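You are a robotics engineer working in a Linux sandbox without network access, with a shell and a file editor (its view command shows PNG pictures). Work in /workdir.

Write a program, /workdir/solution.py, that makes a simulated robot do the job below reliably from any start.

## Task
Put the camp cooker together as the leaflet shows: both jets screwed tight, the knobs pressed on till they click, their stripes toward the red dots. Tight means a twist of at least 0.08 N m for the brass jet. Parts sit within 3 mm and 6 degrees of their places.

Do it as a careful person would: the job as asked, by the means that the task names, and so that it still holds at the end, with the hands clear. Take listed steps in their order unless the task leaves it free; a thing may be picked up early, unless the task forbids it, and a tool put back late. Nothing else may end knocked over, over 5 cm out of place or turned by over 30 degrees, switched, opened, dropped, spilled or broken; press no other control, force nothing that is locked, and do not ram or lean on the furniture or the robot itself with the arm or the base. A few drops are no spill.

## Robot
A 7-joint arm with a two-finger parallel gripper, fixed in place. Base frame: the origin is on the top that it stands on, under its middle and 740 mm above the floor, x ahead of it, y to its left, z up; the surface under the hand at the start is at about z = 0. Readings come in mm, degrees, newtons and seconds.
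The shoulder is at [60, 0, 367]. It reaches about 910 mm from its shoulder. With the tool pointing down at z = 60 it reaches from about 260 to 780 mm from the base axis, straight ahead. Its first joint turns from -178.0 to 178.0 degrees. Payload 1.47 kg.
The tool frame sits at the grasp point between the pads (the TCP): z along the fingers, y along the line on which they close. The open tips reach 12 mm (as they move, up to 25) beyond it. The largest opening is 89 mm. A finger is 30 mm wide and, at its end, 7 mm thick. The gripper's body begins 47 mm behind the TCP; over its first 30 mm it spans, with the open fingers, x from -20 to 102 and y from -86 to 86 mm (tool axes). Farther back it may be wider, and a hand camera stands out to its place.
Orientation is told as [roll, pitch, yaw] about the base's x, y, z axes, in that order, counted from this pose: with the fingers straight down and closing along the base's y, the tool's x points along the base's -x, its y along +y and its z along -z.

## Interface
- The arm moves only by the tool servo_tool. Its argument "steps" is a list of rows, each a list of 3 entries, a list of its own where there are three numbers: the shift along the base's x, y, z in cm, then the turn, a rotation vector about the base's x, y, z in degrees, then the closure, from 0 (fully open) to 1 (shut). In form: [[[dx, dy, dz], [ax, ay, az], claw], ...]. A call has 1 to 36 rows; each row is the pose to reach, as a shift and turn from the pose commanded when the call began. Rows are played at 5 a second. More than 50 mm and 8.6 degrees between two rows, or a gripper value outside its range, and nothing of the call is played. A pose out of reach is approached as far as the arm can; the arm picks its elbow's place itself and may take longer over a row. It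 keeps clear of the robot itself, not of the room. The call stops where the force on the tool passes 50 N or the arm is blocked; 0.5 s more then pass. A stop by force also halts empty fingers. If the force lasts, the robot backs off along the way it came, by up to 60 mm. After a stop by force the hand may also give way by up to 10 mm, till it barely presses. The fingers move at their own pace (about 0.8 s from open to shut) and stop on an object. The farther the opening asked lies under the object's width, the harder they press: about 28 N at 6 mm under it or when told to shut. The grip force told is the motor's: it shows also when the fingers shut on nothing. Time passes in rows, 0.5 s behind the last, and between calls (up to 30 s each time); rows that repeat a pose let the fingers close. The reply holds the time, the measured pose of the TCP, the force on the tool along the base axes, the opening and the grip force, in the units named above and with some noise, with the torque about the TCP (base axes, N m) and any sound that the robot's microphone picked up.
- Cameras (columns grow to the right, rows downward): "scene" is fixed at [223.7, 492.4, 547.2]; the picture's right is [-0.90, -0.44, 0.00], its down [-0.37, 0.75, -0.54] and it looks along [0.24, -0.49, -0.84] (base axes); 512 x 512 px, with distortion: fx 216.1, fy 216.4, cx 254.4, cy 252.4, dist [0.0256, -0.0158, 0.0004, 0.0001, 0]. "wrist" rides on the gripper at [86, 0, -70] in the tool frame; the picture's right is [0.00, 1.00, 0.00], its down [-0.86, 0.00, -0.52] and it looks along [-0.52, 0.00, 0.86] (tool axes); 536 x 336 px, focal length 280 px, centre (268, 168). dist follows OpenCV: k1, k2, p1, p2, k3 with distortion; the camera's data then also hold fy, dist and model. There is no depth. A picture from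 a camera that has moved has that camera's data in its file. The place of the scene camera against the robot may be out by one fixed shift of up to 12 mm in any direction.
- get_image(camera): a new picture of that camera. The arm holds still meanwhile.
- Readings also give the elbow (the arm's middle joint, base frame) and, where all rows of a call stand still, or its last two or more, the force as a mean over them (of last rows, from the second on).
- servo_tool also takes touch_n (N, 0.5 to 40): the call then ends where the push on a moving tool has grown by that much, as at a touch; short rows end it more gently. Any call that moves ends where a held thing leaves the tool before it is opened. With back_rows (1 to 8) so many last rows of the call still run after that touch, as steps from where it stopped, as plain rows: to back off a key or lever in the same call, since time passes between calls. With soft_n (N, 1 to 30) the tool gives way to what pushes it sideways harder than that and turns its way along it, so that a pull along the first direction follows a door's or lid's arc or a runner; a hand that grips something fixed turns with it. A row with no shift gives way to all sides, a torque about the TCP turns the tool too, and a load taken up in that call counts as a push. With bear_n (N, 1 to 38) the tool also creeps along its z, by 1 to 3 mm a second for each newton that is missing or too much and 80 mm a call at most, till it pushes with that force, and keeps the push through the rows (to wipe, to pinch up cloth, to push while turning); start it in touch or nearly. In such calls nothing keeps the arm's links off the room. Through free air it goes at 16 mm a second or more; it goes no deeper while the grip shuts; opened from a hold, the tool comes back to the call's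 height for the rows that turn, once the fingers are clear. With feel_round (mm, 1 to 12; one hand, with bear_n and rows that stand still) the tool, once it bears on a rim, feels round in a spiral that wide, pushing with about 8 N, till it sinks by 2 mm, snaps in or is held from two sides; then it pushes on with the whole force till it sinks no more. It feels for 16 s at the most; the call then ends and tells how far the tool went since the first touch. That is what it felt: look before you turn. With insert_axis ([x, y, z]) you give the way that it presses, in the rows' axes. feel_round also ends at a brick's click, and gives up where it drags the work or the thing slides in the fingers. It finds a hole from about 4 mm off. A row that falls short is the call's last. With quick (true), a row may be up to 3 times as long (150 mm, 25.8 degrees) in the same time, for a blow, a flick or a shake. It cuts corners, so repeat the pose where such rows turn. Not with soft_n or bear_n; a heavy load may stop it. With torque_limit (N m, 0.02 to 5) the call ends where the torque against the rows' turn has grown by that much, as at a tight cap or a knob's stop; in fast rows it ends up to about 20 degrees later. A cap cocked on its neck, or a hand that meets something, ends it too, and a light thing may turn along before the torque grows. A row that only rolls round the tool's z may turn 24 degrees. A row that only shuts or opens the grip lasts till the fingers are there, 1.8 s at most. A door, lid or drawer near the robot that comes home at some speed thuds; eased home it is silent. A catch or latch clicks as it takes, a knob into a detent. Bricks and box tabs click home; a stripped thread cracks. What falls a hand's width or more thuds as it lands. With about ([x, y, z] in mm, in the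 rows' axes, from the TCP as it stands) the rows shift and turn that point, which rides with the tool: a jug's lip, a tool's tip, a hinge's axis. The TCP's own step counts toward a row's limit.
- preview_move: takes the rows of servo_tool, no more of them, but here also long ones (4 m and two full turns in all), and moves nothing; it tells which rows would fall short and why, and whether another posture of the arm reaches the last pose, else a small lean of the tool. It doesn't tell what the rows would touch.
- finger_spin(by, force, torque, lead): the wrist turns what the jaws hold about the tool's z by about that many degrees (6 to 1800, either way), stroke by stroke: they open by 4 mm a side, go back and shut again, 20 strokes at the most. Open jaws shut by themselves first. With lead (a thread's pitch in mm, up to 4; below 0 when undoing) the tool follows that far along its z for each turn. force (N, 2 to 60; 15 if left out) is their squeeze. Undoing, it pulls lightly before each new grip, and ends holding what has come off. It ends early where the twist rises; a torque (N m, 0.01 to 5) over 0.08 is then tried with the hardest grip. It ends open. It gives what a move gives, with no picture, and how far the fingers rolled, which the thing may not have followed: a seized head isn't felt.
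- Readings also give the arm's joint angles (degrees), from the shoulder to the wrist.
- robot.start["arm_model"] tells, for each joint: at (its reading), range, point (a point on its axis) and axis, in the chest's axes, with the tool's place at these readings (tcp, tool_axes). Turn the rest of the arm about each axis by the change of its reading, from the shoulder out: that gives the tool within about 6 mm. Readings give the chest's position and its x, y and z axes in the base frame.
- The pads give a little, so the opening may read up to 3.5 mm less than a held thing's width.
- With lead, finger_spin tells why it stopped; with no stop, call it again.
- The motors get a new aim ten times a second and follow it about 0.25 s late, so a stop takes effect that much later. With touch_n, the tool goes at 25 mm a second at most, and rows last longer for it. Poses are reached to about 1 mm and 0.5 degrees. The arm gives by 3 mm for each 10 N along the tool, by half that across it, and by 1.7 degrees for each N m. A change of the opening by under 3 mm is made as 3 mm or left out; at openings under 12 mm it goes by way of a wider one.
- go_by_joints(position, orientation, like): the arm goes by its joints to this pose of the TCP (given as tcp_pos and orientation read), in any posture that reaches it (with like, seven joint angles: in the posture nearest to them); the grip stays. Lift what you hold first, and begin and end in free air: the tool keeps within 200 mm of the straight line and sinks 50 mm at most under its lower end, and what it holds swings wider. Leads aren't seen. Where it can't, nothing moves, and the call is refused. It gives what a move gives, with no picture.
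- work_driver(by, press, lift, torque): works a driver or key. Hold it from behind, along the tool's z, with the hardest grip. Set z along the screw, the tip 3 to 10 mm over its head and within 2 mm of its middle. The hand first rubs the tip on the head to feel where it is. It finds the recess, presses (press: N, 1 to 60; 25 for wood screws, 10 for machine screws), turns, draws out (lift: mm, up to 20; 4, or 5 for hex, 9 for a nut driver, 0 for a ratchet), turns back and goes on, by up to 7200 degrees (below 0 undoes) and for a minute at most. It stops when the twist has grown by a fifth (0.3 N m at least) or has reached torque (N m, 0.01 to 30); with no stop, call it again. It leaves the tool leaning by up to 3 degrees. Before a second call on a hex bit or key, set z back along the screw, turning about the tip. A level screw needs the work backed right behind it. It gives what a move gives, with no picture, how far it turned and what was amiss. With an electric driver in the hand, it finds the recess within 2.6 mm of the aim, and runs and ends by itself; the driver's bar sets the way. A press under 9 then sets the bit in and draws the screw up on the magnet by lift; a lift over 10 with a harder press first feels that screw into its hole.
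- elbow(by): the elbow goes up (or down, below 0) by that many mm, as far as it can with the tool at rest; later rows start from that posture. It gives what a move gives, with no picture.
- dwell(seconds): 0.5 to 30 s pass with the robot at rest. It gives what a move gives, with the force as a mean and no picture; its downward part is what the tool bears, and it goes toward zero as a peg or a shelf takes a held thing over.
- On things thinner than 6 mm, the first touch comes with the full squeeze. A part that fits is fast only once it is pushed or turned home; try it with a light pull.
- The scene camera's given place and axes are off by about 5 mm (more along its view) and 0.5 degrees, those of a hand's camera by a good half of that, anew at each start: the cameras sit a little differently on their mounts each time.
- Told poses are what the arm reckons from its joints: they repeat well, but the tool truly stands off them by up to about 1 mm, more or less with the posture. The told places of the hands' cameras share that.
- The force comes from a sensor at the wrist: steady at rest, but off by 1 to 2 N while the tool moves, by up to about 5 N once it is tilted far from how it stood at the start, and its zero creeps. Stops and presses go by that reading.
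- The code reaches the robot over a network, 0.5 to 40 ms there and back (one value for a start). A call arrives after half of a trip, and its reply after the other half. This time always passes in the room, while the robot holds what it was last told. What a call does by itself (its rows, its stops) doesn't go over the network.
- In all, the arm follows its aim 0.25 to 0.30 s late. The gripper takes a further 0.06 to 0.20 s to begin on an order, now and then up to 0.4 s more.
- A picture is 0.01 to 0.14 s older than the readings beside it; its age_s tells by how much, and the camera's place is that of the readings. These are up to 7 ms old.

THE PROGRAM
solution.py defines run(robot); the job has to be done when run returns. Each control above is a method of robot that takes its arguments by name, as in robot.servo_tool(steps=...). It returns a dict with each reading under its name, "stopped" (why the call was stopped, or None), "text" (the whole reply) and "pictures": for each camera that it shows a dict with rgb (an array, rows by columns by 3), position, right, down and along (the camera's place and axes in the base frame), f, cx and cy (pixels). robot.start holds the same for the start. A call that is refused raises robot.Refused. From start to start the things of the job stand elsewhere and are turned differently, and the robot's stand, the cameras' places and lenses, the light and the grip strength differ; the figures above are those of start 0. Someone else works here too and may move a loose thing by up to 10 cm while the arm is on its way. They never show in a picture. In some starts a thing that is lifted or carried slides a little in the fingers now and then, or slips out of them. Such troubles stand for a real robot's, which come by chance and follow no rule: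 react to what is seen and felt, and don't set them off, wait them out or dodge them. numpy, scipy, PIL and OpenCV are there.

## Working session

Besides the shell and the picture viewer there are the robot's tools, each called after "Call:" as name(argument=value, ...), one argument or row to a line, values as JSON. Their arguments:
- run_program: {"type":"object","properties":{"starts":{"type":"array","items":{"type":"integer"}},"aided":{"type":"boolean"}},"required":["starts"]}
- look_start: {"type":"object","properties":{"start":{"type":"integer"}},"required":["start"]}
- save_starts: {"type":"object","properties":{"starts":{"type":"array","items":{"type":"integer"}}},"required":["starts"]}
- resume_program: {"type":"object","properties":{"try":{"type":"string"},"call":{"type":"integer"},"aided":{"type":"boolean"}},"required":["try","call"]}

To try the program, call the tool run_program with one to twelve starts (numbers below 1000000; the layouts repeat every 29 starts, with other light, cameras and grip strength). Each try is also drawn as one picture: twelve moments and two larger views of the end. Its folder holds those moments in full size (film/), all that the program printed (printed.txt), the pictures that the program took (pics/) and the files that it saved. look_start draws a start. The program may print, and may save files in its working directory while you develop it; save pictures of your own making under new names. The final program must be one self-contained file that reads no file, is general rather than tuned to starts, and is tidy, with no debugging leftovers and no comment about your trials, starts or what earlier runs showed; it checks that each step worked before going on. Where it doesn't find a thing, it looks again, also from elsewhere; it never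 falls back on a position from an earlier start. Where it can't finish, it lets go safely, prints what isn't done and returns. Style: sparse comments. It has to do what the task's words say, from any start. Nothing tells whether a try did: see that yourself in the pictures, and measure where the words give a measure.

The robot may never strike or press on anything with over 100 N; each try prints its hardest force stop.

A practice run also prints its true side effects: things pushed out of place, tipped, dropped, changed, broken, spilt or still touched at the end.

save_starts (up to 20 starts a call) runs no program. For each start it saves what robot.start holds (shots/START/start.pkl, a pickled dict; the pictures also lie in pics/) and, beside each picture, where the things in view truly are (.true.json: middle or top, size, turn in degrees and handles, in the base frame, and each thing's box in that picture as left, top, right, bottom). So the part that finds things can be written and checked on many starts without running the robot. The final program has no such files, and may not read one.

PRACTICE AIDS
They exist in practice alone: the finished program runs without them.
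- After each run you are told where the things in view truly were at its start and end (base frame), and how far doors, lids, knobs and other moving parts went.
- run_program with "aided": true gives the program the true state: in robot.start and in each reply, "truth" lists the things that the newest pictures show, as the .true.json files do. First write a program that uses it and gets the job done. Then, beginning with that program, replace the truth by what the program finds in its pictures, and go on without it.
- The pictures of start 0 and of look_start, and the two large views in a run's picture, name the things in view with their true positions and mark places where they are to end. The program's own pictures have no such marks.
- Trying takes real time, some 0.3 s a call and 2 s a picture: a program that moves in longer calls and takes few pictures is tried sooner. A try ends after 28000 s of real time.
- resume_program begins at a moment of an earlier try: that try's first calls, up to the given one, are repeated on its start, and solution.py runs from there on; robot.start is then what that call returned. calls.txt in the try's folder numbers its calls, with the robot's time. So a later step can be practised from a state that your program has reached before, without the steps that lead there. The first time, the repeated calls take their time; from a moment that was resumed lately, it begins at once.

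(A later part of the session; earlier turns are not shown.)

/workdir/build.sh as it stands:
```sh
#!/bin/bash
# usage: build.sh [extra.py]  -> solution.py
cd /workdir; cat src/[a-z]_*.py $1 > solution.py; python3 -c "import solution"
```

```bash
cd /workdir && cat src/e_parts.py src/f_find.py src/g_room.py
```

```text
def jet_shape(eye):
    return outline(eye, [(7.8, 0.3), (7.8, 10.7), (6.4, 11.9)], 32, 0)


def dish_shape(eye):
    return np.vstack([circle(45.15, 14, 48), circle(42.6, 14, 48), circle(15.7, 2, 32)])


def ring_shape(radius):
    return lambda eye: np.vstack([circle(radius, 34, 48), circle(16.2, 34, 28)])


def cap_shape(radius):
    return lambda eye: outline(eye, [(radius, 7), (radius, 13)], 48, 1)


def knob_shape(eye):
    """The stripe points along x."""
    base = outline(eye, [(14.7, 0.3), (14.7, 10.4)], 32, 1)
    fin = rectangle(0, 0, 14.3, 3.7, 25, [10, 4], 1)
    sight = base[:, :3] - eye
    behind_fin = [np.all(np.abs(eye[:2] + sight[:, :2] * ((z - eye[2]) / sight[:, 2:])) < [15, 4.5], axis=1) for z in range(11, 26, 2)]
    sight = fin[:, :3] - eye
    clear = np.linalg.norm(eye[:2] + sight[:, :2] * ((10.4 - eye[2]) / sight[:, 2:]), axis=1) > 15.5
    far = (sight * fin[:, 3:6]).sum(1) > 0
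    return np.vstack([base[~np.any(behind_fin, axis=0)], fin[clear & far], rectangle(7.5, 0, 6.05, 2.05, 25, [7, 2], -1)])


def support_shape(eye):
    rows = []
    for (x, y), (x2, y2) in zip(CORNERS, CORNERS[1:] + CORNERS[:1]):
        rows += [bar(eye, (x / 10, y / 10, 61.5), (x, y, 61.5), 2.35, 10, 7), rod(eye, (x, y, 28), (x2, y2, 28), 1.8, 7)]
        if np.hypot(x - eye[0], y - eye[1]) > 0.25 * eye[2]:
            rows.append(rod(eye, (x, y, -3), (x, y, 50), 2.75, 7))
    return np.vstack(rows)


def bead_ends(eye):
    return np.vstack([stroke((end, y - 0.7, z), (end, y + 0.7, z), (np.sign(end), 0, 0), 6, 0)
                      for end in (-70, 70) for z in [82 + (-2.4 if (eye[0] - end) * end > 0 else 2.4)] for y in (-1.8, 1.8)])


def shield_shape(eye):
    """The bead along the top and, from the side, the upright edges."""
    rows = [rod(eye, (-70, 0, 82), (70, 0, 82), 3, 24, 0), bead_ends(eye)]
    if abs(eye[1]) > 15:
        rows += [stroke((end, 0, 25), (end, 0, 78), (np.sign(end), 0, 0), 14, 0) for end in (-70, 70)]
    return np.vstack(rows)


def spokes(inside, outside, count=12):
    return [(inside * unit(a), outside * unit(a)) for a in np.arange(count) * 360 / count]


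def flanks(a, b, width, count):
    side = np.cross(np.subtract(b, a), UP)
    side *= width / np.linalg.norm(side)
    return [(p, p + s * side) for p in np.linspace(a, b, count) for s in (-1, 1)]


# A sketch finds a thing from above: at a height, a tint is stronger at the first point of each pair.
Sketch = namedtuple('Sketch', 'tint contrast height pairs yaws')
# A hold: the fingertips' place on the part (lowest corner's height), the tool's heading there, the part's
# width there, and how far the fingers shift along the part when the tool leans.
Hold = namedtuple('Hold', 'x y tips heading width shift')
LEANS = sorted(range(-30, 31, 3), key=abs)


class Kind:
    """symmetry is the least turn that leaves the part the same; entry is how far it goes down into its seat."""

    def __init__(self, name, shape, half, height, symmetry, entry, holds, sketch):
        self.name, self.shape, self.half, self.height = name, shape, half, height
        self.symmetry, self.entry, self.holds, self.sketch = symmetry, entry, holds, sketch
        self.spare_holds, self.slack, self.leans = [], 18.0, LEANS
        if len(half) == 1:
            self.blocks, rim = [(0, 0, 0, 0, 0, half[0], height)], circle(half[0], 0, 16)
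        else:
            self.blocks, rim = [(0, 0, 0, *half, 0, height)], rectangle(0, 0, *half, 0, [12, 8], 0)
        self.points = np.vstack([rim[:, :3], rim[::2, :3] / 2, rim[:, :3] + height * UP])


def ring(name, radius):
    return Kind(name, ring_shape(radius + 0.05), (radius,), 34, 0, 12.5, [Hold(0, 0, 19, 0, 2 * radius, 0)],
                Sketch('pale', 0.1, 34, spokes(radius - 3, radius + 4) + spokes(19, 12, 8), [0]))


def cap(name, radius):
    return Kind(name, cap_shape(radius - 0.1), (radius,), 15, 0, 7, [Hold(0, 0, 3.5, 0, 2 * radius, 6)],
                Sketch('dark', 0.5, 11, spokes(radius - 3, radius + 4), [0]))


JET = Kind('brass jet', jet_shape, (8,), 13, 0, 8, [Hold(0, 0, 2.5, 0, 16, 8)], Sketch('yellow', 0.4, 7, spokes(3, 14, 8), [0]))
JET.leans = [0]
DISH = Kind('drip dish', dish_shape, (45,), 14, 0, 14, [Hold(0, y, 4.5, 0, 5, 0) for y in (42.5, -42.5)],
            Sketch('pale', 0.1, 4, spokes(21, 10) + spokes(36, 54), [0]))
RINGS = ring('large burner ring', 27), ring('small burner ring', 22)
CAPS = cap('large burner cap', 29), cap('small burner cap', 24)
SUPPORT = Kind('pan support', support_shape, (45, 45), 62, 90, 8, [Hold(0, 0, 48, 0, 37, 0)],
               Sketch('dark', 0.4, 58, [pair for x, y in CORNERS for pair in flanks((x / 3, y / 3, 0), (x * 0.8, y * 0.8, 0), 9, 3)],
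                      range(0, 90, 5)))
SUPPORT.blocks = [(0, 0, 45, 58, 0, 3, 62), (0, 0, -45, 58, 0, 3, 62), (0, 0, 0, 41, 41, 3, 31)]
KNOB = Kind('gas knob', knob_shape, (15,), 25, 360, 9, [Hold(0, 0, 11.3, heading, 10, 8) for heading in (0, 180)],
            Sketch('dark', 0.5, 9, spokes(10, 22), [0]))
KNOB.spare_holds = [Hold(0, 0, 2.5, heading, 29.4, 8) for heading in range(0, 360, 30)]
SHIELD = Kind('wind shield', shield_shape, (70, 3), 85, 180, 18, [Hold(0, 0, 34, 0, 2, 0)],
              Sketch('green', 0.1, 88, flanks((-64, 0, 0), (64, 0, 0), 8, 8) + spokes(66, 78, 2) * 2, range(0, 180, 3)))
SHIELD.slack, SHIELD.leans = 13.0, LEANS[:11]
LEAFLET = Sketch('pale', 0.08, 2, [(p + [0, 6, 0], p - [0, 6, 0]) for p in np.linspace((-200, 0, 0), (200, 0, 0), 14)]
                 + [(np.array([s * 200, 8, 0]), np.array([s * 222, 8, 0])) for s in (-1, 1)] * 2, np.arange(-130, -49, 1.5))


# ---------------------------------------------------------------- finding things

class TopView:
    """Pictures laid together on level planes, as if seen from straight above."""
    CELL, RIM = 2.0, 115

    def __init__(self, views, low, high):
        self.views, self.planes = views, {}
        self.points = np.stack(np.meshgrid(*(np.arange(a, b, self.CELL) for a, b in zip(low, high)), indexing='ij'), -1)

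    def tints(self, z):
        if z not in self.planes:
            points, total, weights = np.insert(self.points, 2, z, axis=-1), 0.0, 1e-12
            for view in self.views:
                pixels, rays = view.project(points), points - view.camera.p
                weight = view.sample(view.free, pixels) * 1e5 * rays[..., 2] ** 8 / (rays ** 2).sum(-1) ** 5
                total, weights = total + np.log(view.sample(view.rgb, pixels) + 8) * weight[..., None], weights + weight
            red, green, blue = np.where(weights > 1e-6, np.moveaxis(total, -1, 0) / weights, np.nan).astype(np.float32)
            yellow = (red + green) / 2 - blue
            self.planes[z] = {'dark': -green, 'yellow': yellow, 'pale': -yellow,
                              'green': (np.exp(green) - np.exp(red)) / np.exp(np.nanpercentile(green, 70))}
        return self.planes[z]

    def peaks(self, sketch, count, allowed=None):
        """The places that are most like the sketch, as (score, frame)."""
        tint = np.pad(self.tints(sketch.height)[sketch.tint] / sketch.contrast, self.RIM, constant_values=np.nan)
        rows, columns = self.points.shape[:2]
        best, yaws = np.full((rows, columns), -1, np.float32), np.zeros((rows, columns))
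        for yaw in sketch.yaws:
            score = np.zeros_like(best)
            for (i, j, _), (k, m, _) in np.round(np.array(sketch.pairs) @ turn('z', yaw).T / self.CELL).astype(int) + self.RIM:
                score += cv2.patchNaNs(np.clip(tint[i:i + rows, j:j + columns] - tint[k:k + rows, m:m + columns], -1, 1), 0)
            score = cv2.GaussianBlur(score / len(sketch.pairs), (0, 0), 0.7)
            yaws[score > best] = yaw
            best = np.maximum(best, score)
        if allowed is not None:
            best[~allowed] = -1
        found = []
        while len(found) < count and best.max() > 0.3:
            i, j = np.unravel_index(best.argmax(), best.shape)
            found.append((float(best[i, j]), upright(*self.points[i, j], 0, yaws[i, j])))
            best[max(i - 12, 0):i + 13, max(j - 12, 0):j + 13] = -1
        return found


def best_views(views, point, count=3):
    rays = np.array([point - view.camera.p for view in views])
    merit = [view.sees(point[None])[0] * ray[2] ** 4 / (ray @ ray) ** 3 for view, ray in zip(views, rays)]
    return [views[i] for i in np.argsort(merit)[::-1][:count] if merit[i] > 0.3 * max(merit)]


def measure(kind, frame, views, reaches=(4, 3, 2, 1.5)):
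    """Fits a part that stands about at the frame; a knob is tried in all directions."""
    spread = (5, 5, 0, 0, 0, 8 if kind.symmetry else 0)
    turns = range(0, 360, 20) if kind is KNOB else [0]
    fits = [fit(kind.shape, frame * upright(0, 0, 0, yaw), views, spread, reaches) for yaw in turns]
    return max(fits, key=lambda f: f[1] + (stripe_light(f[0], views) if kind is KNOB else 0))


def stripe_light(frame, views):
    """About 1 where the knob's white stripe shows, and 0 where it doesn't."""
    points = frame.place([[(x, 0, 25) for x in (4, 7.5, 11)], [(x, 0, 25) for x in (-4, -7.5, -11)]])
    lit, plain = np.mean([np.log(view.sample(view.rgb, view.project(points)).min(-1) + 20) for view in views], axis=0)
    return float(np.clip(lit - plain.mean(), 0, 1.2).mean())


Part = namedtuple('Part', 'kind frame')


def find_parts(top, wanted, allowed):
    """Up to the wanted number of each kind, from the surest down."""
    candidates = []
    for kind in {kind.name: kind for kind in wanted}.values():
        for score, frame in top.peaks(kind.sketch, wanted.count(kind) + 4, allowed):
            views = best_views(top.views, frame.p + kind.height * UP)
            if not views:
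                continue
            frame, share = measure(kind, frame._replace(p=frame.p + 6 * UP * (kind is SHIELD)), views)
            if score > 0.45 and share > 0.4:
                candidates.append((score * share, Part(kind, frame)))
    parts, wanted = [], list(wanted)
    for _, part in sorted(candidates, key=lambda c: -c[0]):
        apart = all(np.linalg.norm((part.frame.p - p.frame.p)[:2]) > max(min(part.kind.half), min(p.kind.half), 20) for p in parts)
        if apart and part.kind in wanted:
            wanted.remove(part.kind)
            parts.append(part)
    return parts


# ---------------------------------------------------------------- keeping clear
# A block stands on the table and is a row of: x, y, yaw, half length, half width, corner radius, top.

STAND_BLOCKS = [(-30, 41.5, 0, 167, 171.5, 0, 100), (60, 0, 0, 0, 0, 65, 420)]
CASE_BLOCKS = ([(6, 0, 0, 178, 105, 0, DECK)] + [(x, y, yaw, 74, 6, 0, SLOT_TOP) for x, y, yaw in SLOTS]
               + [(x, y, 0, 0, 0, radius, top) for x in SIDES
                  for y, radius, top in ((BURNER_Y, 14.5, 69), (BURNER_Y, 2.5, 77), (SPINDLE_Y, 3, 67))]
               + [(x + dx, BURNER_Y + dy, 0, 0, 0, 7, 63) for x in SIDES for dx, dy in CORNERS])
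LEAFLET_BLOCKS = [(0, (193 + y) / 2, 0, 212, (193 - y) / 2, 0, min(268, 2 * y + 30)) for y in range(0, 135, 15)]
RACK_BLOCKS = [(0, 0, 0, 58, 22, 0, 21)]
DETOUR = 6.0


def blocks_at(rows, frame):
    rows = np.array(rows, float)
    rows[:, [0, 1, 6]] = upright(*frame.p, frame.yaw).place(rows[:, [0, 1, 6]])
    rows[:, 2] += frame.yaw
    return rows


def distances(blocks, points):
    """How far each point is beside each block near by, and how far above its top."""
    middle = points[:, :2].mean(0)
    span = np.linalg.norm(points[:, :2] - middle, axis=1).max() + 40
    near = np.linalg.norm(blocks[:, :2] - middle, axis=1) < span + np.hypot(blocks[:, 3], blocks[:, 4]) + blocks[:, 5]
    x, y, yaw, length, width, radius, top = blocks[near & (blocks[:, 6] + 70 > points[:, 2].min())].T
    dx, dy, cos, sin = points[:, :1] - x, points[:, 1:2] - y, np.cos(np.radians(yaw)), np.sin(np.radians(yaw))
    u, v = np.abs(dx * cos + dy * sin) - length, np.abs(dy * cos - dx * sin) - width
    return np.hypot(np.maximum(u, 0), np.maximum(v, 0)) + np.minimum(np.maximum(u, v), 0) - radius, points[:, 2:] - top


def gap(blocks, points):
    """The least distance of the points from the blocks; heights are better known, so they count threefold."""
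    beside, above = distances(blocks, points)
    return np.maximum(beside, 3 * above).min(initial=40)


def hand_points(opening):
    """The hand's undersides, from the fingertips up to the wrist, in the tool's frame."""
    inner, tip = opening / 2, finger_reach(opening)
    faces = ((-15, 15, inner, inner + 7, tip, 5), (-15, 15, inner + 7, inner + 15, tip - 17, 8),
             (-15, 15, inner + 15, inner + 26, tip - 45, 10), (-22, 22, 0, inner + 42, -44, 15),
             (22, 103, 0, 13, -63, 7), (-40, 40, 0, 75, -75, 20), (-55, 55, 0, 75, -130, 28), (-70, 70, 0, 70, -200, 35))
    return np.array([(x, side * y, z) for x0, x1, y0, y1, z, step in faces for side in (-1, 1)
                     for x in np.linspace(x0, x1, int((x1 - x0) / step) + 2) for y in np.linspace(y0, y1, int((y1 - y0) / step) + 2)])


def grasp_pose(hold, frame, spin, lean):
    """The tool's pose for a hold on a part at the frame, with the hold turned by spin about the part's axis."""
    heading = frame.yaw + spin + hold.heading
    R, tip = axes(heading, lean), finger_reach(hold.width)
    p = (frame * upright(0, 0, 0, spin)).place([hold.x, hold.y, 0]) - R @ [hold.shift * np.clip(lean / 15, -1, 1), 0, tip - 6]
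    p[2] = frame.p[2] + hold.tips - (R @ [15 * np.sign(lean), 0, tip])[2]
    return Pose(p, heading, lean)


def side_look(shield):
    """A pose from which both ends of a shield and one of its faces show."""
    bearing = polar(shield.p)[1]
    heading = bearing + wrap(shield.yaw + 90 - bearing, 180)
    return Pose(shield.p + 160 * UP - 45 * unit(heading), heading, 0.0)


def best_spin(kind, hold, frame, lean, blocks, lift):
    """The cheapest way round to take or leave a part at the frame, as (cost, spin)."""
    hand, best = hand_points(hold.width + kind.slack), (np.inf, 0)
    for spin in range(0, 360, kind.symmetry or 10):
        pose = grasp_pose(hold, frame, spin, lean)
        tight = max(strain(pose), strain(raised(pose, lift)))
        cost = (twist(pose) / 90) ** 2 + tight
        if abs(twist(pose)) < 155 and tight < 25 and cost < best[0]:
            room = gap(blocks, tool_at(pose).place(hand))
            if room > 1:
                best = min(best, (cost + max(0, 12 - room) ** 2 / 5, spin))
    return best


Plan = namedtuple('Plan', 'cost part seat hold lean take leave')


def plan_move(part, seat, blocks, holds, leans):
    """The cheapest hold, lean and turns that bring the part to the seat."""
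    best = Plan(np.inf, part, seat, None, 0, 0, 0)
    for lean in leans:
        for hold in holds:
            cost = abs(lean) / 3 + (lean / 12) ** 2
            if cost < best.cost:
                taking, take = best_spin(part.kind, hold, part.frame, lean, blocks, 10)
                leaving, leave = best_spin(part.kind, hold, seat, lean, blocks, part.kind.entry + 5)
                if cost + taking + leaving < best.cost:
                    best = Plan(cost + taking + leaving, part, seat, hold, lean, take, leave)
    return best


def plan_seating(part, seat, blocks):
    return plan_move(part, seat, blocks, part.kind.holds, part.kind.leans)


def plan_detour(part, seat, blocks, table):
    """Sets the part down on a free spot between known places on the table, turned so that it can be seated from there."""
    spots = [(a + b) / 2 * [1, 1, 0] for i, a in enumerate(table) for b in table[i:] if 290 < polar(a + b - SHOULDER)[0] / 2 < 540]
    patch = np.vstack([circle(radius, 0, 16)[:, :3] for radius in (0, 25, 50)])
    spots.sort(key=lambda spot: -gap(blocks, patch + spot) + abs(polar(spot)[0] - 380) / 20)
    best = Plan(np.inf, part, seat, None, 0, 0, 0)
    for spot in spots[:3]:
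        for yaw in (90, -90):
            rest = upright(*spot, polar(spot)[1] + yaw)
            if gap(blocks, rest.place(part.kind.points)) > 15:
                plan = plan_move(part, rest, blocks, part.kind.holds + part.kind.spare_holds, LEANS)
                cost = plan.cost + plan_seating(Part(part.kind, rest), seat, blocks).cost + DETOUR
                if cost < best.cost:
                    best = plan._replace(cost=cost)
    return best


def rise(pose, z):
    """Poses that go up to the height z, or as straight up as the arm can."""
    top = raised(pose, max(z - pose.p[2], 0))
    return [eased(q) for q in straight(pose, top, 20) + [top]]


# A gait: the length of a row, the clearance over things and over the table, and how widely and keenly things are avoided.
Gait = namedtuple('Gait', 'step over floor berth care')
EMPTY, LADEN = Gait(45, 35, 75, 90, 0.1), Gait(22, 12, 38, 12, 1.0)


def clear_height(pose, points, blocks, gait):
    """The least height at which the points are clear of the table and of all blocks near by."""
    for limit in (-np.inf, 0):
        placed = tool_at(eased(pose)).place(points)
        beside, above = distances(blocks, placed)
        need = gait.over - above[beside < 0.6 * gait.step]
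        pose = raised(pose, need.max(initial=max(gait.floor - placed[:, 2].min(), limit)))
    return pose.p[2]


def track(a, b, blocks, margin, care):
    """A smooth curve over the table from a to b; the more care, the farther it goes round things."""
    xs, ys = np.arange(40, 760, 10), np.arange(-720, 720, 10)
    cells = np.array([(x, y, 0) for x in xs for y in ys], float)
    beside, above = distances(blocks, cells)
    height, radius = (-above * (beside < margin)).max(1), polar(cells.T)[0]
    toll = 1 + care * (2 * (height > 0) + np.minimum(height, 150) / 25) + np.maximum(270 - radius, 0) / 10 + np.maximum(radius - 500, 0) / 30
    toll[np.abs(cells[:, 1]) > 690] = 1e6
    steps = [(i, j) for i in range(-2, 3) for j in range(-2, 3) if np.gcd(i, j) == 1]
    graph = diags([toll * np.hypot(i, j) for i, j in steps], [i * len(ys) + j for i, j in steps], (len(cells), len(cells)))
    first, last = (np.linalg.norm(cells[:, :2] - p[:2], axis=1).argmin() for p in (a, b))
    _, onward = dijkstra(graph, indices=last, return_predecessors=True)
    curve = [a[:2]]
    while first != last:
        first = onward[first]
        curve.append(cells[first, :2])
    return np.vstack([a[:2], gaussian_filter1d(np.array(curve[:-1] + [b[:2]]), 1.5, axis=0, mode='nearest')[1:-1], b[:2]])


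def route(start, goal, centre, points, blocks, gait):
    """Poses that take the hand's points from start to goal, following the height of what lies under the centre's track."""
    a, b = (tool_at(q).place(centre) for q in (start, goal))
    curve = track(a, b, blocks, gait.berth, gait.care)
    along = np.cumsum([0, *np.linalg.norm(np.diff(curve, axis=0), axis=1) + 1e-6])
    first, last = (np.array([twist(q) + polar(q.p)[1] - polar(p)[1], q.lean, q.roll]) for q, p in ((start, a), (goal, b)))
    times = np.linspace(0, 1, int(max(1.2 * along[-1] / gait.step, np.linalg.norm(last - first) / 7)) + 2)
    poses = []
    for t in times:
        p = np.array([*(np.interp(t * along[-1], along, c) for c in curve.T), gait.floor])
        angles = first + t * (last - first) + [polar(p)[1], 0, 0]
        poses.append(Pose(p - axes(*angles) @ centre, *angles))
    heights = np.array([clear_height(q, points, blocks, gait) for q in poses])
    heights[[0, -1]] = np.maximum(heights[[0, -1]], [start.p[2], goal.p[2]])
    apart = np.abs(np.subtract.outer(*[np.arange(len(times))] * 2))
    heights = (heights - 0.9 * gait.step * np.maximum(apart - 1, 0)).max(1)
    way = [eased(raised(q, z - q.p[2])) for q, z in zip(poses, heights)]
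    return rise(start, heights[0]) + way[1:] + rise(goal, heights[-1])[::-1] + [goal, goal]
```

```bash
cd /workdir && cat src/h_job.py; cat dbg.py; cat resume.sh
```

```text
# ---------------------------------------------------------------- the job

STEPS = ([(kind, upright(x, y, z, yaw)) for kinds, y, z, yaw in (
    ((JET, JET), BURNER_Y, 69, 0), ((DISH, DISH), BURNER_Y, DECK, 0), (RINGS, BURNER_Y, 57.3, 0), (CAPS, BURNER_Y, 84.7, 0),
    ((SUPPORT, SUPPORT), BURNER_Y, DECK, 0), ((KNOB, KNOB), SPINDLE_Y, 57.5, 90)) for kind, x in zip(kinds, SIDES)]
    + [(SHIELD, upright(x, y, DECK, yaw)) for x, y, yaw in SLOTS])
OFFSETS = np.array([(x, y, 0) for x in np.arange(-4, 4.1, 0.4) for y in np.arange(-5.2, 5.3, 0.4)])
Load = namedtuple('Load', 'kind hold held width source lean take')


class Job:
    def __init__(self, robot):
        self.robot, self.arm = robot, Arm(robot)
        self.mount, self.case, self.leaflet = np.zeros(9), None, None
        self.loose, self.table, self.rack = [], [], []
        self.todo, self.done = list(STEPS), []
        self.load, self.opening = None, 89.0

    def look(self):
        view = View(self.robot.get_image(camera='wrist')['pictures']['wrist'], self.arm.tool, self.arm.width)
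        view.correct(self.mount)
        return view

    def blocks(self, without=None):
        rows = [np.array(STAND_BLOCKS, float)] + [blocks_at(RACK_BLOCKS, frame) for frame in self.rack]
        rows += [blocks_at(part.kind.blocks, part.frame) for part in self.loose if part is not without]
        if self.case:
            rows += [blocks_at(CASE_BLOCKS, self.case)] + [blocks_at(kind.blocks, self.case * seat) for kind, seat in self.done]
        if self.leaflet:
            rows.append(blocks_at(LEAFLET_BLOCKS, self.leaflet))
        return np.vstack(rows)

    def travel(self, goal):
        """A load goes slowly, low and over bare table, so that it comes to no harm if it slips."""
        arm, load = self.arm, self.load
        centre, points, gait = np.zeros(3), hand_points(max(arm.width, 89 * (1 - arm.claw))), EMPTY
        if load:
            centre, points = load.held.p, np.vstack([points, load.held.place(load.kind.points)])
            all_found = len(self.loose) + 1 >= len(self.todo)
            gait = LADEN._replace(berth=LADEN.berth + max(load.kind.half), floor=LADEN.floor if all_found else EMPTY.floor)
        arm.glide(route(arm.pose, eased(goal), centre, points, self.blocks(), gait), gait.step)

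    # ------------------------------------------------------------ looking round

    def look_round(self):
        """Pictures of the whole table from above: an outer arc and an inner one."""
        arm, views = self.arm, []
        side = 1 if polar(arm.tool.p)[1] < 0 else -1
        arm.follow(rise(arm.pose, 370))
        for radius, z, lean, bearings in ((470, 370, -28, np.linspace(-76, 76, 5)), (390, 330, -5, np.linspace(70, -70, 5))):
            for bearing in side * bearings:
                arm.hop(Pose(from_polar(radius, bearing, z), bearing, lean))
                views.append(self.look())
        return views

    def look_at(self, point):
        """Close pictures of a point from several sides."""
        bearing, views = polar(point)[1], []
        for heading, lean, height in ((100, -10, 170), (0, -20, 190), (0, 10, 130), (-100, -10, 170)):
            R = axes(bearing + heading, lean)
            camera, sight = R @ [86, 0, -70], R @ [-0.39, 0, 0.93]
            pose = Pose(point + sight * (height + camera[2]) / sight[2] - camera, bearing + heading, lean)
            self.travel(raised(pose, max(clear_height(pose, hand_points(89), self.blocks(), EMPTY) - pose.p[2], 0)))
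            views.append(self.look())
        return views

    def look_at_case(self, case):
        """The pictures also tell how the camera sits on its mount."""
        views = self.look_at(case.p + DECK * UP)
        found = [(view, frame) for view in views for frame, merit in [find_case([view])] if merit > 0.25]
        if len(found) < 3:
            raise Trouble('the cooker does not show clearly')
        views, frames = zip(*found)
        self.case, self.mount = calibrate(case_shape, frames, views)
        return list(views)

    def survey(self):
        """Finds the cooker, the leaflet and the parts that are still to be fitted."""
        self.arm.jaws(89)
        views = self.look_round()
        case, merit = find_case(views)
        if merit < 0.15:
            raise Trouble('the cooker was not found')
        self.case = case
        self.leaflet = self.find_leaflet(TopView(views, (250, -500), (850, 500)))
        if not self.done:
            views += self.look_at_case(case)
            for view in views:
                view.correct(self.mount)
        top = TopView(views, (-150, -750), (850, 750))
        self.loose = find_parts(top, [kind for kind, _ in self.todo], self.open_table(top))
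        self.table += [part.frame.p for part in self.loose]
        self.rack = [part.frame for part in self.loose if part.kind is SHIELD]

    def find_leaflet(self, top):
        x = top.points[..., 0]
        peaks = top.peaks(LEAFLET, 1, (x > 400) & (x < 680) & self.open_table(top, leaflet=False))
        return peaks[0][1] if peaks else self.leaflet

    def open_table(self, top, leaflet=True):
        points = np.insert(top.points, 2, 0, axis=-1)
        taken = np.all(np.abs(self.case.local(points)[..., :2]) < [186, 110], axis=-1)
        taken |= (points[..., 0] < 130) & (np.abs(points[..., 1] - 42) < 167)
        if leaflet and self.leaflet:
            x, y, _ = np.moveaxis(self.leaflet.local(points), -1, 0)
            taken |= (np.abs(x) < 212) & (y > 0)
        return ~taken

    def find_again(self, part, view):
        """Where the part is now; it may have been moved a little way."""
        kind = part.kind
        frame, share = fit(kind.shape, part.frame, [view], (5, 5, 0, 0, 0, 6 * bool(kind.symmetry)), (10, 7, 5, 3, 2, 1.5))
        if share > 0.6 and (kind is not KNOB or stripe_light(frame, [view]) > 0.4):
            return frame
        top = TopView([view], part.frame.p[:2] - 190, part.frame.p[:2] + 190)
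        others = [other.frame.p for other in self.loose if other is not part]
        found = [new.frame for new in find_parts(top, [kind] * 4, self.open_table(top))
                 if all(np.linalg.norm((new.frame.p - p)[:2]) > 15 for p in others)]
        if not found:
            raise Lost(f'the {kind.name} is not where it was')
        return min(found, key=lambda frame: np.linalg.norm(frame.p - part.frame.p))

    # ------------------------------------------------------------ taking a part

    def choose(self, kind, seat):
        parts = [part for part in self.loose if part.kind is kind]
        if not parts:
            raise Lost(f'no {kind.name} was found')
        plans = [plan_seating(part, seat, self.blocks(part)) for part in parts]
        if min(plan.cost for plan in plans) > 2 * DETOUR and kind is not SHIELD:
            plans += [plan_detour(part, seat, self.blocks(part), self.table) for part in parts]
        plan = min(plans, key=lambda plan: plan.cost)
        if plan.hold is None:
            raise Trouble(f'no clear way to move the {kind.name}')
        return plan

    def approach(self, kind, seat):
        """Stands over a part of the kind, and returns a plan that fits where the part is seen now."""
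        for _ in range(4):
            plan = self.choose(kind, seat)
            self.opening = plan.hold.width + kind.slack
            self.arm.claw = 1 - self.opening / 89
            pose = grasp_pose(plan.hold, plan.part.frame, plan.take, plan.lean)
            self.travel(side_look(plan.part.frame) if kind is SHIELD else raised(pose, 65))
            part = Part(kind, self.find_again(plan.part, self.look()))
            self.loose = [part if other is plan.part else other for other in self.loose]
            change = plan.part.frame.inverse() * part.frame
            if np.linalg.norm(change.p) < 8 and abs(change.yaw) < 10:
                return plan._replace(part=part)
        raise Trouble(f'the {kind.name} is seen in a different place each time')

    def take(self, plan):
        arm, kind, hold = self.arm, plan.part.kind, plan.hold
        pose = grasp_pose(hold, plan.part.frame, plan.take, plan.lean)
        if kind is SHIELD:
            self.travel(raised(pose, 70))
        arm.line(raised(pose, kind.height - hold.tips + 8))
        if arm.touch(pose, 3):
            raise Lost(f'something is in the way of the {kind.name}')
        arm.jaws(0)
        arm.play([pose])
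        if abs(arm.width - hold.width) > 2.5:
            raise Trouble(f'the {kind.name} was not gripped')
        view = self.look()
        frame, share = fit(kind.shape, plan.part.frame, [view], (1, 1, 0, 0, 0, 2 * bool(kind.symmetry)), (6, 4, 3, 2, 1.5))
        before, after, meant = arm.tool.local(plan.part.frame.p), arm.tool.local(frame.p), tool_at(pose).inverse() * plan.part.frame
        place = before if share < 0.6 else after if abs(after[0] - before[0]) > 1.5 else (before + after) / 2
        held = Frame(np.array([place[0], meant.p[1], place[2]]), meant.R)
        self.loose = [part for part in self.loose if part is not plan.part]
        self.load = Load(kind, hold, held, arm.width, plan.part.frame, plan.lean, plan.take)
        away = max(0, 8 - gap(np.array(STAND_BLOCKS, float), plan.part.frame.place(kind.points)))
        arm.line(raised(pose._replace(p=pose.p + away * unit(polar(pose.p)[1])), 26 if kind is SHIELD else 5), 8)

    # ------------------------------------------------------------ fitting a part

    def pose_at(self, seat, heading, lean):
        """The tool's pose, near the given heading and lean, that stands the held part at the seat."""
        kind, held = self.load.kind, self.load.held
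        R = axes(heading, lean) @ held.R
        lean -= np.degrees(np.arcsin(R[:, 2] @ unit(heading)))
        if kind.symmetry:
            heading -= wrap(Frame(seat.p, R).yaw - seat.yaw, kind.symmetry)
        return Pose(seat.p - axes(heading, lean) @ held.p, heading, lean)

    def holding(self):
        return self.load is not None and self.arm.width > self.load.width - 2.5

    def check_load(self, view):
        load = self.load
        if not self.holding():
            raise Trouble(f'the {load.kind.name} slipped out of the fingers')
        pads = upright(*view.tool.place([0, 0, 15]), self.arm.pose.heading)
        frame, share = fit(load.kind.shape, view.tool * load.held, [view], (0, 1, 4, 0, 0, 0), (8, 6, 4, 3, 2, 1.5), pads)
        slide = (frame.p - view.tool.place(load.held.p))[2]
        if slide < -1:
            self.load = load._replace(held=load.held._replace(p=load.held.p + slide * view.tool.R[2]))

    def check_case(self, view):
        case, share = fit(case_shape, upright(*self.case.p[:2], 0, self.case.yaw), [view], (3, 3, 0.5, 0.05, 0.05, 0.5))
        if share < 0.4:
            case, merit = find_case([view])
            if merit < 0.15:
                raise Lost('the cooker is not where it was')
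        self.case = case

    def lower(self, pose):
        """Lowers the held part into its seat; where it catches, tries the likeliest offset not yet tried."""
        arm, kind = self.arm, self.load.kind
        R = turn('z', pose.heading)
        likely = np.exp(-0.5 * ((OFFSETS / [1.5, 2.5 if kind is SHIELD else 1.2, 1]) ** 2).sum(1))
        height = kind.entry + 7
        for _ in range(16):
            aim = pose._replace(p=pose.p + R @ OFFSETS[likely.argmax()])
            arm.line(raised(aim, height))
            if not arm.touch(raised(aim, -6), 1.0, 3.0):
                raise Trouble(f'the {kind.name} meets nothing at its seat')
            reached = (arm.tool.p - pose.p) @ R
            if reached[2] < min(kind.entry / 2, 5):
                return
            likely *= 1 - 0.9 * np.exp(-0.5 * (((OFFSETS - reached) / [0.8, 1.5 if kind is SHIELD else 0.8, np.inf]) ** 2).sum(1))
            height = max(reached[2], kind.entry) + 3
            arm.follow([raised(arm.pose, height - reached[2])])
        raise Trouble(f'the {kind.name} does not go into its seat')

    def thread(self, pose):
        """Feels the held part onto its stud or spindle."""
        arm, kind = self.arm, self.load.kind
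        for offset in ((0, 0), (3, 0), (-3, 0), (0, 3), (0, -3)):
            arm.line(pose._replace(p=pose.p + turn('z', pose.heading) @ [*offset, kind.entry + 4]), 8)
            found = arm.feel()
            if not self.holding():
                raise Trouble(f'the {kind.name} slipped out of the fingers')
            height = arm.tool.p[2] - pose.p[2]
            if found and -4 < height < 5.5 or arm.touch(raised(arm.pose, kind.entry + 4 - height), 1.5, 8):
                return
        raise Trouble(f'the {kind.name} does not go onto its seat')

    def screw(self, seat):
        """Grips the jet by its top, so that the fingertips stay off the burner as it goes down."""
        arm = self.arm
        for tips in (9, 7.5, 6.5, 6.5, 6.5):
            arm.jaws(25)
            arm.line(Pose(np.array([*arm.pose.p[:2], seat.p[2] + tips + finger_reach(16)]), arm.pose.heading, 0.0))
            reply = arm.read(self.robot.finger_spin(by=720, lead=1.0, torque=0.12))
            arm.aim, arm.claw = arm.tool, 1 - arm.width / 89
            if 'twist' in (reply['stopped'] or ''):
                return
        raise Trouble('the jet does not get tight')

    def press(self):
        arm, pose = self.arm, self.arm.pose
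        for depth in range(1, 20):
            if 'snap' in arm.heard or arm.force[2] > 41 or arm.play([raised(pose, -depth)]):
                break
        arm.line(pose, 4)
        if 'snap' not in arm.heard:
            raise Trouble('the knob does not click')

    def let_go(self):
        """Opens a little and draws back upward."""
        arm, load = self.arm, self.load
        arm.jaws(load.hold.width + load.kind.slack)
        self.load = None
        arm.line(raised(arm.pose, load.kind.height - load.hold.tips + 6), 10)

    def set_down(self, plan):
        kind = plan.part.kind
        pose = self.pose_at(plan.seat, plan.seat.yaw + plan.leave + plan.hold.heading, plan.lean)
        self.travel(raised(pose, 20))
        self.arm.touch(raised(pose, -4))
        frame = self.arm.tool * self.load.held
        self.let_go()
        self.loose.append(Part(kind, upright(*frame.p[:2], 0, frame.yaw)))

    def seat(self, plan, seat):
        arm, kind = self.arm, plan.part.kind
        heading = plan.seat.yaw + plan.leave + plan.hold.heading
        self.travel(raised(self.pose_at(self.case * seat, heading, plan.lean), kind.entry + 20))
        view = self.look()
        self.check_load(view)
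        self.check_case(view)
        arm.heard = ''
        (self.thread if kind in (JET, KNOB) else self.lower)(self.pose_at(self.case * seat, heading, plan.lean))
        if kind is JET:
            self.screw(seat)
        if kind is KNOB:
            self.press()
        self.let_go()
        if kind is SHIELD:
            self.travel(side_look(self.case * seat))
        else:
            arm.follow(rise(arm.pose, arm.pose.p[2] + 35))
        self.check_seated(kind, seat, self.look())

    def check_seated(self, kind, seat, view):
        place = self.case * seat
        frame, share = fit(kind.shape, place, [view], (3, 3, 0, 0, 0, 4 * bool(kind.symmetry)), (8, 5, 3, 2, 1.5))
        off = place.inverse() * frame
        if kind not in (JET, KNOB) and (share < 0.45 or np.linalg.norm(off.p) > 2.7 + 2 * (kind is SHIELD) or abs(off.yaw) > 5):
            self.loose.append(Part(kind, frame))
            raise Trouble(f'the {kind.name} does not sit in its place')

    def fit_part(self, kind, seat):
        for _ in range(3):
            place = self.case * seat
            plan = self.approach(kind, place)
            self.take(plan)
            if plan.seat is place:
                return self.seat(plan, seat)
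            self.set_down(plan)
        raise Trouble(f'the {kind.name} cannot be held as its seat needs')

    def free_hand(self):
        """After a trouble: sets down what is held, opens and rises. Tells whether a part was lost."""
        arm, load = self.arm, self.load
        if self.holding():
            arm.play(rise(arm.pose, arm.pose.p[2] + 10))
            self.set_down(Plan(0, Part(load.kind, load.source), load.source, load.hold, load.lean, load.take, load.take))
            return False
        self.load = None
        arm.jaws(max(arm.width, self.opening))
        arm.play(rise(arm.pose, 140))
        return load is not None

    def retire(self):
        pose = self.arm.pose
        self.arm.follow(rise(pose, 300))


def run(robot):
    job, lost, failures = Job(robot), True, 0
    while job.todo and failures < 5:
        try:
            if failures:
                lost |= job.free_hand()
            if lost:
                job.survey()
                lost = False
            job.fit_part(*job.todo[0])
            job.done.append(job.todo.pop(0))
            failures = 0
        except (Trouble, robot.Refused) as trouble:
            lost |= isinstance(trouble, Lost)
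            failures += 1
    job.free_hand()
    job.retire()


# ======== development log (not part of the final file)
np.set_printoptions(precision=1, suppress=True, linewidth=200)
import pickle as _pk, traceback as _tb, time as _time
_J = {}
_L = []
def _log(*a): _L.append(' '.join(map(str, ('[%d #%d %.0fs]' % (_J.get('n', 0), _J.get('pic', 0), _J.get('t', 0)), *a))))
def _wrap(cls, name, after=None, before=None):
    f = getattr(cls, name) if isinstance(cls, type) else cls[name]
    def g(*a, **k):
        if before: before(*a, **k)
        r = f(*a, **k)
        if after: after(r, *a, **k)
        return r
    setattr(cls, name, g) if isinstance(cls, type) else cls.__setitem__(name, g)
class _R:
    Refused = None
    def __init__(s, r): s.r = r; s.start = r.start; s.Refused = r.Refused
    def __getattr__(s, name):
        def call(**k):
            _J['n'] = _J.get('n', 0) + 1
            o = getattr(s.r, name)(**k); _J['t'] = o.get('t', _J.get('t', 0))
            if name == 'get_image': _J['pic'] = _J.get('pic', 0) + 1
            if 'truth' in o: _J['truth'] = o['truth']
            if 'joint angles' in o: _J['last'] = o
            st = o.get('stopped')
            so = [l for l in o['text'].split('\n') if l.startswith('stops so far')]
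            if so and so != _J.get('so'): _J['so'] = so; _log('STOP FORCE', so[0][13:], name, (st or '')[:70], o['tcp_pos'], o['joint angles'], o['wrist_force'])
            if name == 'finger_spin': _log('spin', o['tcp_pos'], st and st[:60], o.get('fingers rolled'), o.get('strokes'), o['wrist_torque'], o['width'])
            elif (st and 'changed by as much' not in st and 'sank' not in st) or 'out of reach' in o['text']: _log('STOP', name, st, o['tcp_pos'], o['wrist_force'], o['joint angles'], o['text'][-150:].replace('\n', '|') if not st else '')
            if 'heard' in o: _log('heard', o['heard'], o['wrist_force'])
            return o
        return call
def _fit_log(r, shape, frame, views, spread, *a, **k):
    if _J.get('fit'):
        d = frame.inverse() * r[0]; ax = views[0].tool.R
        _log('   ', _J['fit'], (r[0].p - frame.p) @ ax, Rotation.from_matrix(r[0].R @ frame.R.T).as_rotvec(degrees=True) @ ax, '%.2f' % r[1])
_wrap(globals(), 'fit', _fit_log)
def _tag(name):
    f = getattr(Job, name)
    def g(*a, **k):
        old = _J.get('fit'); _J['fit'] = name
        try: return f(*a, **k)
        finally: _J['fit'] = old
    setattr(Job, name, g)
for _n in ('find_again', 'take', 'check_load', 'check_case', 'check_seated'): _tag(_n)
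def _mute(name):
    f = globals()[name]
    def g(*a, **k):
        old = _J.get('fit'); _J['fit'] = None
        try: return f(*a, **k)
        finally: _J['fit'] = old
    globals()[name] = g
_mute('find_parts'); _mute('find_case')
def _plan_log(p, job, kind, seat):
    a, b = grasp_pose(p.hold, p.part.frame, p.take, p.lean), grasp_pose(p.hold, p.seat, p.leave, p.lean)
    _log(kind.name.upper(), p.part.frame.p[:2], 'cost %.0f lean %d' % (p.cost, p.lean), 'detour' * (p.seat is not seat), *['r%d b%d t%d' % (*polar(q.p), twist(q)) for q in (a, b)])
_wrap(Job, 'choose', _plan_log)
def _touch_log(r, arm, goal, *a, **k):
    if r: _log('    touch', arm.tool.p - goal.p, arm.force, 'w', arm.width)
_wrap(Arm, 'touch', _touch_log)
_wrap(Job, 'thread', lambda r, job, pose: _log('    felt', (job.arm.tool.p - pose.p) @ turn('z', pose.heading)))
_wrap(Job, 'take', lambda r, job, plan: _log('    width', job.arm.width))
_wrap(Job, 'survey', lambda r, job: _log('SURVEY', len(job.loose), 'of', len(job.todo), job.case.p, '%.1f' % job.case.yaw, job.mount, job.leaflet and job.leaflet.p))
_wrap(Job, '__init__', lambda r, job, robot: _J.update(job=job))
def _trouble(s, *a): Exception.__init__(s, *a); _log('TROUBLE', *a)
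Trouble.__init__ = _trouble
_KINDS = {k.name: k for k in (JET, DISH, *RINGS, *CAPS, SUPPORT, KNOB, SHIELD)}
_SNAP = {}
def _f(f): return f and (f.p.tolist(), f.R.tolist())
def _F(f): return f and Frame(np.array(f[0]), np.array(f[1]))
def _snap(job, *a):
    _SNAP[_J.get('n', 0)] = dict(mount=job.mount.tolist(), case=_f(job.case), leaflet=_f(job.leaflet), loose=[(p.kind.name, _f(p.frame)) for p in job.loose],
        table=[p.tolist() for p in job.table], rack=[_f(f) for f in job.rack], done=len(job.done), claw=job.arm.claw)
_wrap(Job, 'fit_part', before=_snap)
def _restore(d):
    survey = Job.survey
    def first(job):
        Job.survey = survey
        job.mount, job.case, job.leaflet = np.r_[d['mount'], 0, 0, 0][:9], _F(d['case']), _F(d['leaflet'])
        job.loose = [Part(_KINDS[n], _F(f)) for n, f in d['loose']]; job.table = [np.array(p) for p in d['table']]; job.rack = [_F(f) for f in d['rack']]
        job.done, job.todo, job.arm.claw = list(STEPS[:d['done']]), list(STEPS[d['done']:]), d['claw']
    Job.survey = first
_run = run
def run(robot):
    t0 = _time.process_time()
    try: _run(_R(robot))
    except Exception: print(_tb.format_exc()[-600:])
    __import__('json').dump(_SNAP, open('snap.json', 'w'))
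    open('log.txt', 'w').write('\n'.join(_L))
    print('\n'.join(l[:130] for l in _L if any(w in l for w in ('TROUBLE', 'STOP', 'SURVEY', 'detour'))))
    print('END', _J['t'], 'todo', [k.name for k, _ in _J['job'].todo])
    _log('END cpu %.0f' % (_time.process_time() - t0))
#!/bin/bash
# resume.sh RUN DONE [extra.py]: builds solution.py that goes on from the step DONE of RUN; prints the call number
python3 - "$1" "$2" <<'P'
import json,sys
S=json.load(open(f'/workdir/runs/{sys.argv[1]}/snap.json')); n=min(int(k) for k,v in S.items() if v['done']==int(sys.argv[2]))
open('/tmp/r.py','w').write(open('/workdir/dbg.py').read()+'\n_restore(%r)\n_J["n"]=%d\n'%(S[str(n)],n)); print('call',n)
P
[ -n "$3" ] && cat "$3" >> /tmp/r.py
/workdir/build.sh /tmp/r.py
```

```bash
cd /workdir && cat xflat.py drops.py drill1.py dev.py ed.py show.py
```

```text
def _sh(job, tag):
    job.look(); T = [t for t in _J['truth'] if t['name'] == 'wind shield']; T = sorted(T, key=lambda t: np.linalg.norm(t['centre'] - job.arm.tool.p))[:1]
    print(tag, 'tcp', job.arm.tool.p, 'w', job.arm.width, 'F', job.arm.force, job.arm.joints, [(t['centre'], t['yaw'], t['tilt']) for t in T]); return T
def _run(robot):
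    job = Job(robot); job.survey(); arm = job.arm
    job.loose = [Part(SHIELD, upright(371, 508, 6, -90))]; job.done.append(STEPS[13])
    arm.follow(rise(arm.pose, 200)); arm.jaws(89)
    c, yaw = np.array([254., 440, 0]), 92.0; left = unit(yaw + 90)
    job.travel(Pose(c + 120 * UP, yaw, 0))
    pose = Pose(c + 12 * UP, yaw, 0)
    low = pose._replace(p=pose.p + 2.8 * UP + 4 * left, roll=-2.0)
    arm.line(raised(low, 12)); print('touch', arm.touch(low, 1.5, 3))
    arm.line(low._replace(p=low.p - 7 * left), 2); _sh(job, 'swept')
    pose = pose._replace(p=pose.p - 2 * left + 1.5 * left)
    arm.line(raised(pose, 4), 2); arm.touch(raised(pose, -4), 1, 3); _sh(job, 'down')
    arm.line(raised(arm.pose, 0.8)); arm.jaws(80); arm.play([arm.pose]); _sh(job, 'shut')
    arm.line(raised(arm.pose, 10), 3); _sh(job, 'up')
    pts = np.vstack([hand_points(85), [(x, y, 14) for x in (-70, -35, 0, 35, 70) for y in (-42, 0, 42)]])
    case = job.case; theta = 58; heading = case.yaw + 90
    R = axes(heading, 0, theta); foot = case.place([172 + 28, -40, 11])
    goal = Pose(foot - R @ [0, 42.5, 12.5], heading, 0, theta); print(R[:, 2], goal)
    out = goal._replace(p=goal.p + 25 * UP + 20 * case.R[:, 0])
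    flat = Pose(out.p * [1, 1, 0] + 60 * case.R[:, 0] + 100 * UP, heading, 0)
    arm.glide(route(arm.pose, flat, np.zeros(3), pts, job.blocks(), LADEN._replace(berth=80)), 22); _sh(job, 'there')
    arm.line(out); _sh(job, 'rolled')
    arm.line(goal._replace(p=goal.p + 8 * case.R[:, 0]), 5); print('touch', arm.touch(goal._replace(p=goal.p - 8 * case.R[:, 0]), 1, 2.5)); _sh(job, 'at wall')
    arm.jaws(89); _sh(job, 'open'); p = arm.pose; arm.line(p._replace(p=p.p - 25 * R[:, 2]), 4); _sh(job, 'back')
    arm.line(Pose(arm.pose.p + 110 * UP, heading, 0)); _sh(job, 'over'); job.look_at(foot)
import dev,pickle,glob,numpy as np,cv2
S=dev.load(); globals().update({k:v for k,v in S.items() if not k.startswith('__')})
KINDS={k.name:k for k in (JET,DISH,*RINGS,*CAPS,SUPPORT,KNOB,SHIELD)}
F=lambda f:Frame(np.array(f[0]),np.array(f[1]))
def load(pat='runs/*/drops.pkl'):
    out=[]
    for f in sorted(glob.glob(pat)):
        for d in pickle.load(open(f,'rb')):
            vs=[]
            for rgb,told,tool,fl,c in d['views']:
                told=F(told); v=View(dict(rgb=rgb,position=told.p,right=told.R[:,0],down=told.R[:,1],along=told.R[:,2],f=fl,cx=c[0]+.5,cy=c[1]+.5),F(tool),89)
                v.rgb=rgb.astype(np.float32); v.rgb*=np.clip(155/np.percentile(v.rgb[...,1],90),.8,6); v.correct(np.r_[d['mount'],0,0,0][:9]); vs.append(v)
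            out.append(dict(d,run=f.split('/')[1],views=vs,kind=KINDS[d['kind']],at=F(d['at']),case=F(d['case']),done=[Part(KINDS[n],F(f)) for n,f in d['done']],loose=[Part(KINDS[n],F(f)) for n,f in d['loose']]))
    return out
def crop(v,p,r,items=(),size=170):
    c=v.project(np.array(p,float)[None])[0]; h=r*v.f/np.linalg.norm(v.camera.p-p); k=size/2/h
    im=cv2.warpAffine((255*(np.clip(v.rgb[...,::-1],0,255)/255)**.7).astype(np.uint8),np.array([[k,0,size/2-k*c[0]],[0,k,size/2-k*c[1]]]),(size,size),flags=cv2.INTER_CUBIC)
    for sh,fr in items:
        for u in v.project(moved(sh(fr.local(v.camera.p)),fr)[:,:3]): cv2.circle(im,tuple(int(x) for x in ((u-c)*k+size/2)*8),7,(0,0,255),-1,cv2.LINE_AA,3)
    return im
if __name__=='__main__':
    ims=[]
    for i,d in enumerate(load()):
        t=d['truth']; print(i,d['run'],d['kind'].name,d['at'].p.round(),t and (t['centre'],t['tilt'],t['size']))
        if t and (t['tilt']>2 or t['centre'][2]>35):
            for k,v in enumerate(d['views']):
                im=crop(v,t['centre'],max(d['kind'].half)*1.3+12); cv2.putText(im,str(i),(3,13),0,.5,(0,0,255)); ims.append(im)
    dev.sheet(ims,8)
def _run(robot):
    job = Job(robot); job.survey(); arm = job.arm; rng = _rd.Random(int(job.case.p[0] * 100))
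    for i, (kind, seat) in enumerate(STEPS[:12]):
        try:
            if i % 2 == 0:
                job.fit_part(kind, seat); job.done.append((kind, seat)); continue
            plan = job.approach(kind, job.case * seat); job.take(plan)
            goal = raised(job.pose_at(plan.seat, plan.seat.yaw + plan.leave + plan.hold.heading, plan.lean), kind.entry + 20)
            frac = _drop_travel(job, goal, rng)
            at = arm.tool * job.load.held; job.load = None
            arm.play(rise(arm.pose, arm.pose.p[2] + 60)); arm.jaws(89)
            on = np.all(np.abs(job.case.local(at.p)[:2]) < [178, 105])
            views = job.look_at(at.p * [1, 1, 0] + UP * DECK * on)
            T = [t for t in _J['truth'] if t['name'] == kind.name]
            t = min(T, key=lambda t: np.linalg.norm(t['centre'][:2] - at.p[:2])) if T else None
            print(kind.name, '%.2f' % frac, at.p, t and (np.array(t['centre']) - at.p * [1, 1, 0], t['tilt']))
            _D.append(dict(kind=kind.name, at=_f(at), truth=t, views=[(v.rgb.round().astype(np.uint8), _f(v.told), _f(v.tool), v.f, v.centre.tolist()) for v in views],
                           mount=job.mount.tolist(), case=_f(job.case), done=[(k.name, _f(job.case * s)) for k, s in job.done], loose=[(p.kind.name, _f(p.frame)) for p in job.loose]))
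            if t: job.rack.append(upright(*t['centre'][:2], max(t['centre'][2] - 10, 0)))
        except Trouble: job.free_hand()
    _pk.dump(_D, open('drops.pkl', 'wb'))
import json,glob,os,cv2,numpy as np,sys
np.set_printoptions(precision=2,suppress=True,linewidth=170)
def picture(f):
    j=json.load(open(f[:-4]+'.json')); j={k:(np.array(v) if isinstance(v,list) else v) for k,v in j.items()}
    j['rgb']=cv2.imread(f)[:,:,::-1].copy(); return j
def dataset(run):
    fs=sorted(glob.glob(f'runs/{run}/pics/*wrist.png'))[1:]; log=json.load(open(f'runs/{run}/log.json'))
    T={}
    for l in log:
        for t in l['truth']: T[(t['name'],tuple(t['centre']))]=t
    return [picture(f) for f in fs],log,list(T.values())
def load():
    g={'__name__':'sol'}
    src=''.join(open(f).read() for f in sorted(glob.glob('/workdir/src/[a-z]_*.py'))); open('/tmp/sol_dev.py','w').write(src); exec(compile(src,'/tmp/sol_dev.py','exec'),g); return g
def view_of(S,p,opening=89):
    from scipy.spatial.transform import Rotation as Rot
    cam=S['Frame'](p['position'],Rot.from_matrix(np.c_[p['right'],p['down'],p['along']]).as_matrix())
    a=np.array([-.5167,0,.8562]); inl=S['Frame'](np.array([86.4,-.75,-70.3]),np.c_[[0,1,0],np.cross(a,[0,1,0]),a])
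    return S['View'](p,cam*inl.inverse(),opening)
def overlay(S,v,items,k=4,box=None,size=None,gamma=.7):
    im=(255*(np.clip(v.rgb[:,:,::-1],0,255)/255)**gamma).astype(np.uint8); im[v.free==0]=im[v.free==0]*.7+[60,0,0]
    U=[v.project(S['moved'](sh(fr.local(v.camera.p)),fr)[:,:3]) for sh,fr in items]
    if box is None:
        A=np.vstack(U); lo=np.clip(A.min(0)-8,0,[500,300]); hi=np.clip(A.max(0)+8,lo+20,[536,336]); box=(int(lo[0]),int(lo[1]),int(hi[0]),int(hi[1]))
    x0,y0,x1,y1=box
    if size: k=size/max(x1-x0,y1-y0)
    im=cv2.resize(im[y0:y1,x0:x1],None,fx=k,fy=k,interpolation=cv2.INTER_CUBIC)
    for u in np.vstack(U) if U else []:
        if np.abs(u).max()<2000: cv2.circle(im,(int(((u[0]-x0+.5)*k-.5)*8),int(((u[1]-y0+.5)*k-.5)*8)),9,(0,0,255),-1,cv2.LINE_AA,3)
    return im
def sheet(ims,cols,out='/workdir/v/a.png'):
    h=max(i.shape[0] for i in ims); w=max(i.shape[1] for i in ims); M=np.zeros(((len(ims)+cols-1)//cols*h,cols*w,3),np.uint8)
    for k,i in enumerate(ims): M[k//cols*h:k//cols*h+i.shape[0],k%cols*w:k%cols*w+i.shape[1]]=i
    cv2.imwrite(out,M)
def shot_truth(s):
    T={}
    for f in glob.glob(f'/workdir/shots/{s}/pics/*.true.json'):
        j=json.load(open(f)); j=[v for v in j.values() if isinstance(v,list) and v and isinstance(v[0],dict)][0]
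        for t in j: T[t['name'],tuple(t['centre'])]=t
    return list(T.values())
def sub(f,a,b):
    f='/workdir/'+f if f.startswith('src') or f.endswith('.py') else __import__('glob').glob(f'/workdir/src/{f}_*.py')[0]
    s=open(f).read(); assert s.count(a)>=1,(f,a); open(f,'w').write(s.replace(a,b))
def cut(f,a,b,new):
    f='/workdir/'+f if f.startswith('src') or f.endswith('.py') else __import__('glob').glob(f'/workdir/src/{f}_*.py')[0]
    s=open(f).read(); i=s.index(a); j=s.index(b,i) if b else len(s); open(f,'w').write(s[:i]+new+s[j:])
# show.py cols scale RUN:call[,call..] ...  -> v/a.png (the picture taken at or just before each call)
import dev,glob,cv2,sys,os,numpy as np
ims=[]; cols,k=int(sys.argv[1]),float(sys.argv[2])
for a in sys.argv[3:]:
    r,cs=a.split(':'); fs=sorted(glob.glob(f'runs/{r}/pics/*wrist.png'),key=lambda f:int(os.path.basename(f).split('_')[0]))
    for c in cs.split(','):
        f=fs[int(c)] if c[0]=='-' else fs[int(c[1:])] if c[0]=='#' else None
        im=cv2.imread(f); im=(255*(im/255)**.75).astype(np.uint8); im=cv2.resize(im,None,fx=k,fy=k,interpolation=cv2.INTER_CUBIC); cv2.putText(im,r+' '+os.path.basename(f)[:4],(4,14),0,.45,(0,0,255),1); ims.append(im)
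dev.sheet(ims,cols)
```

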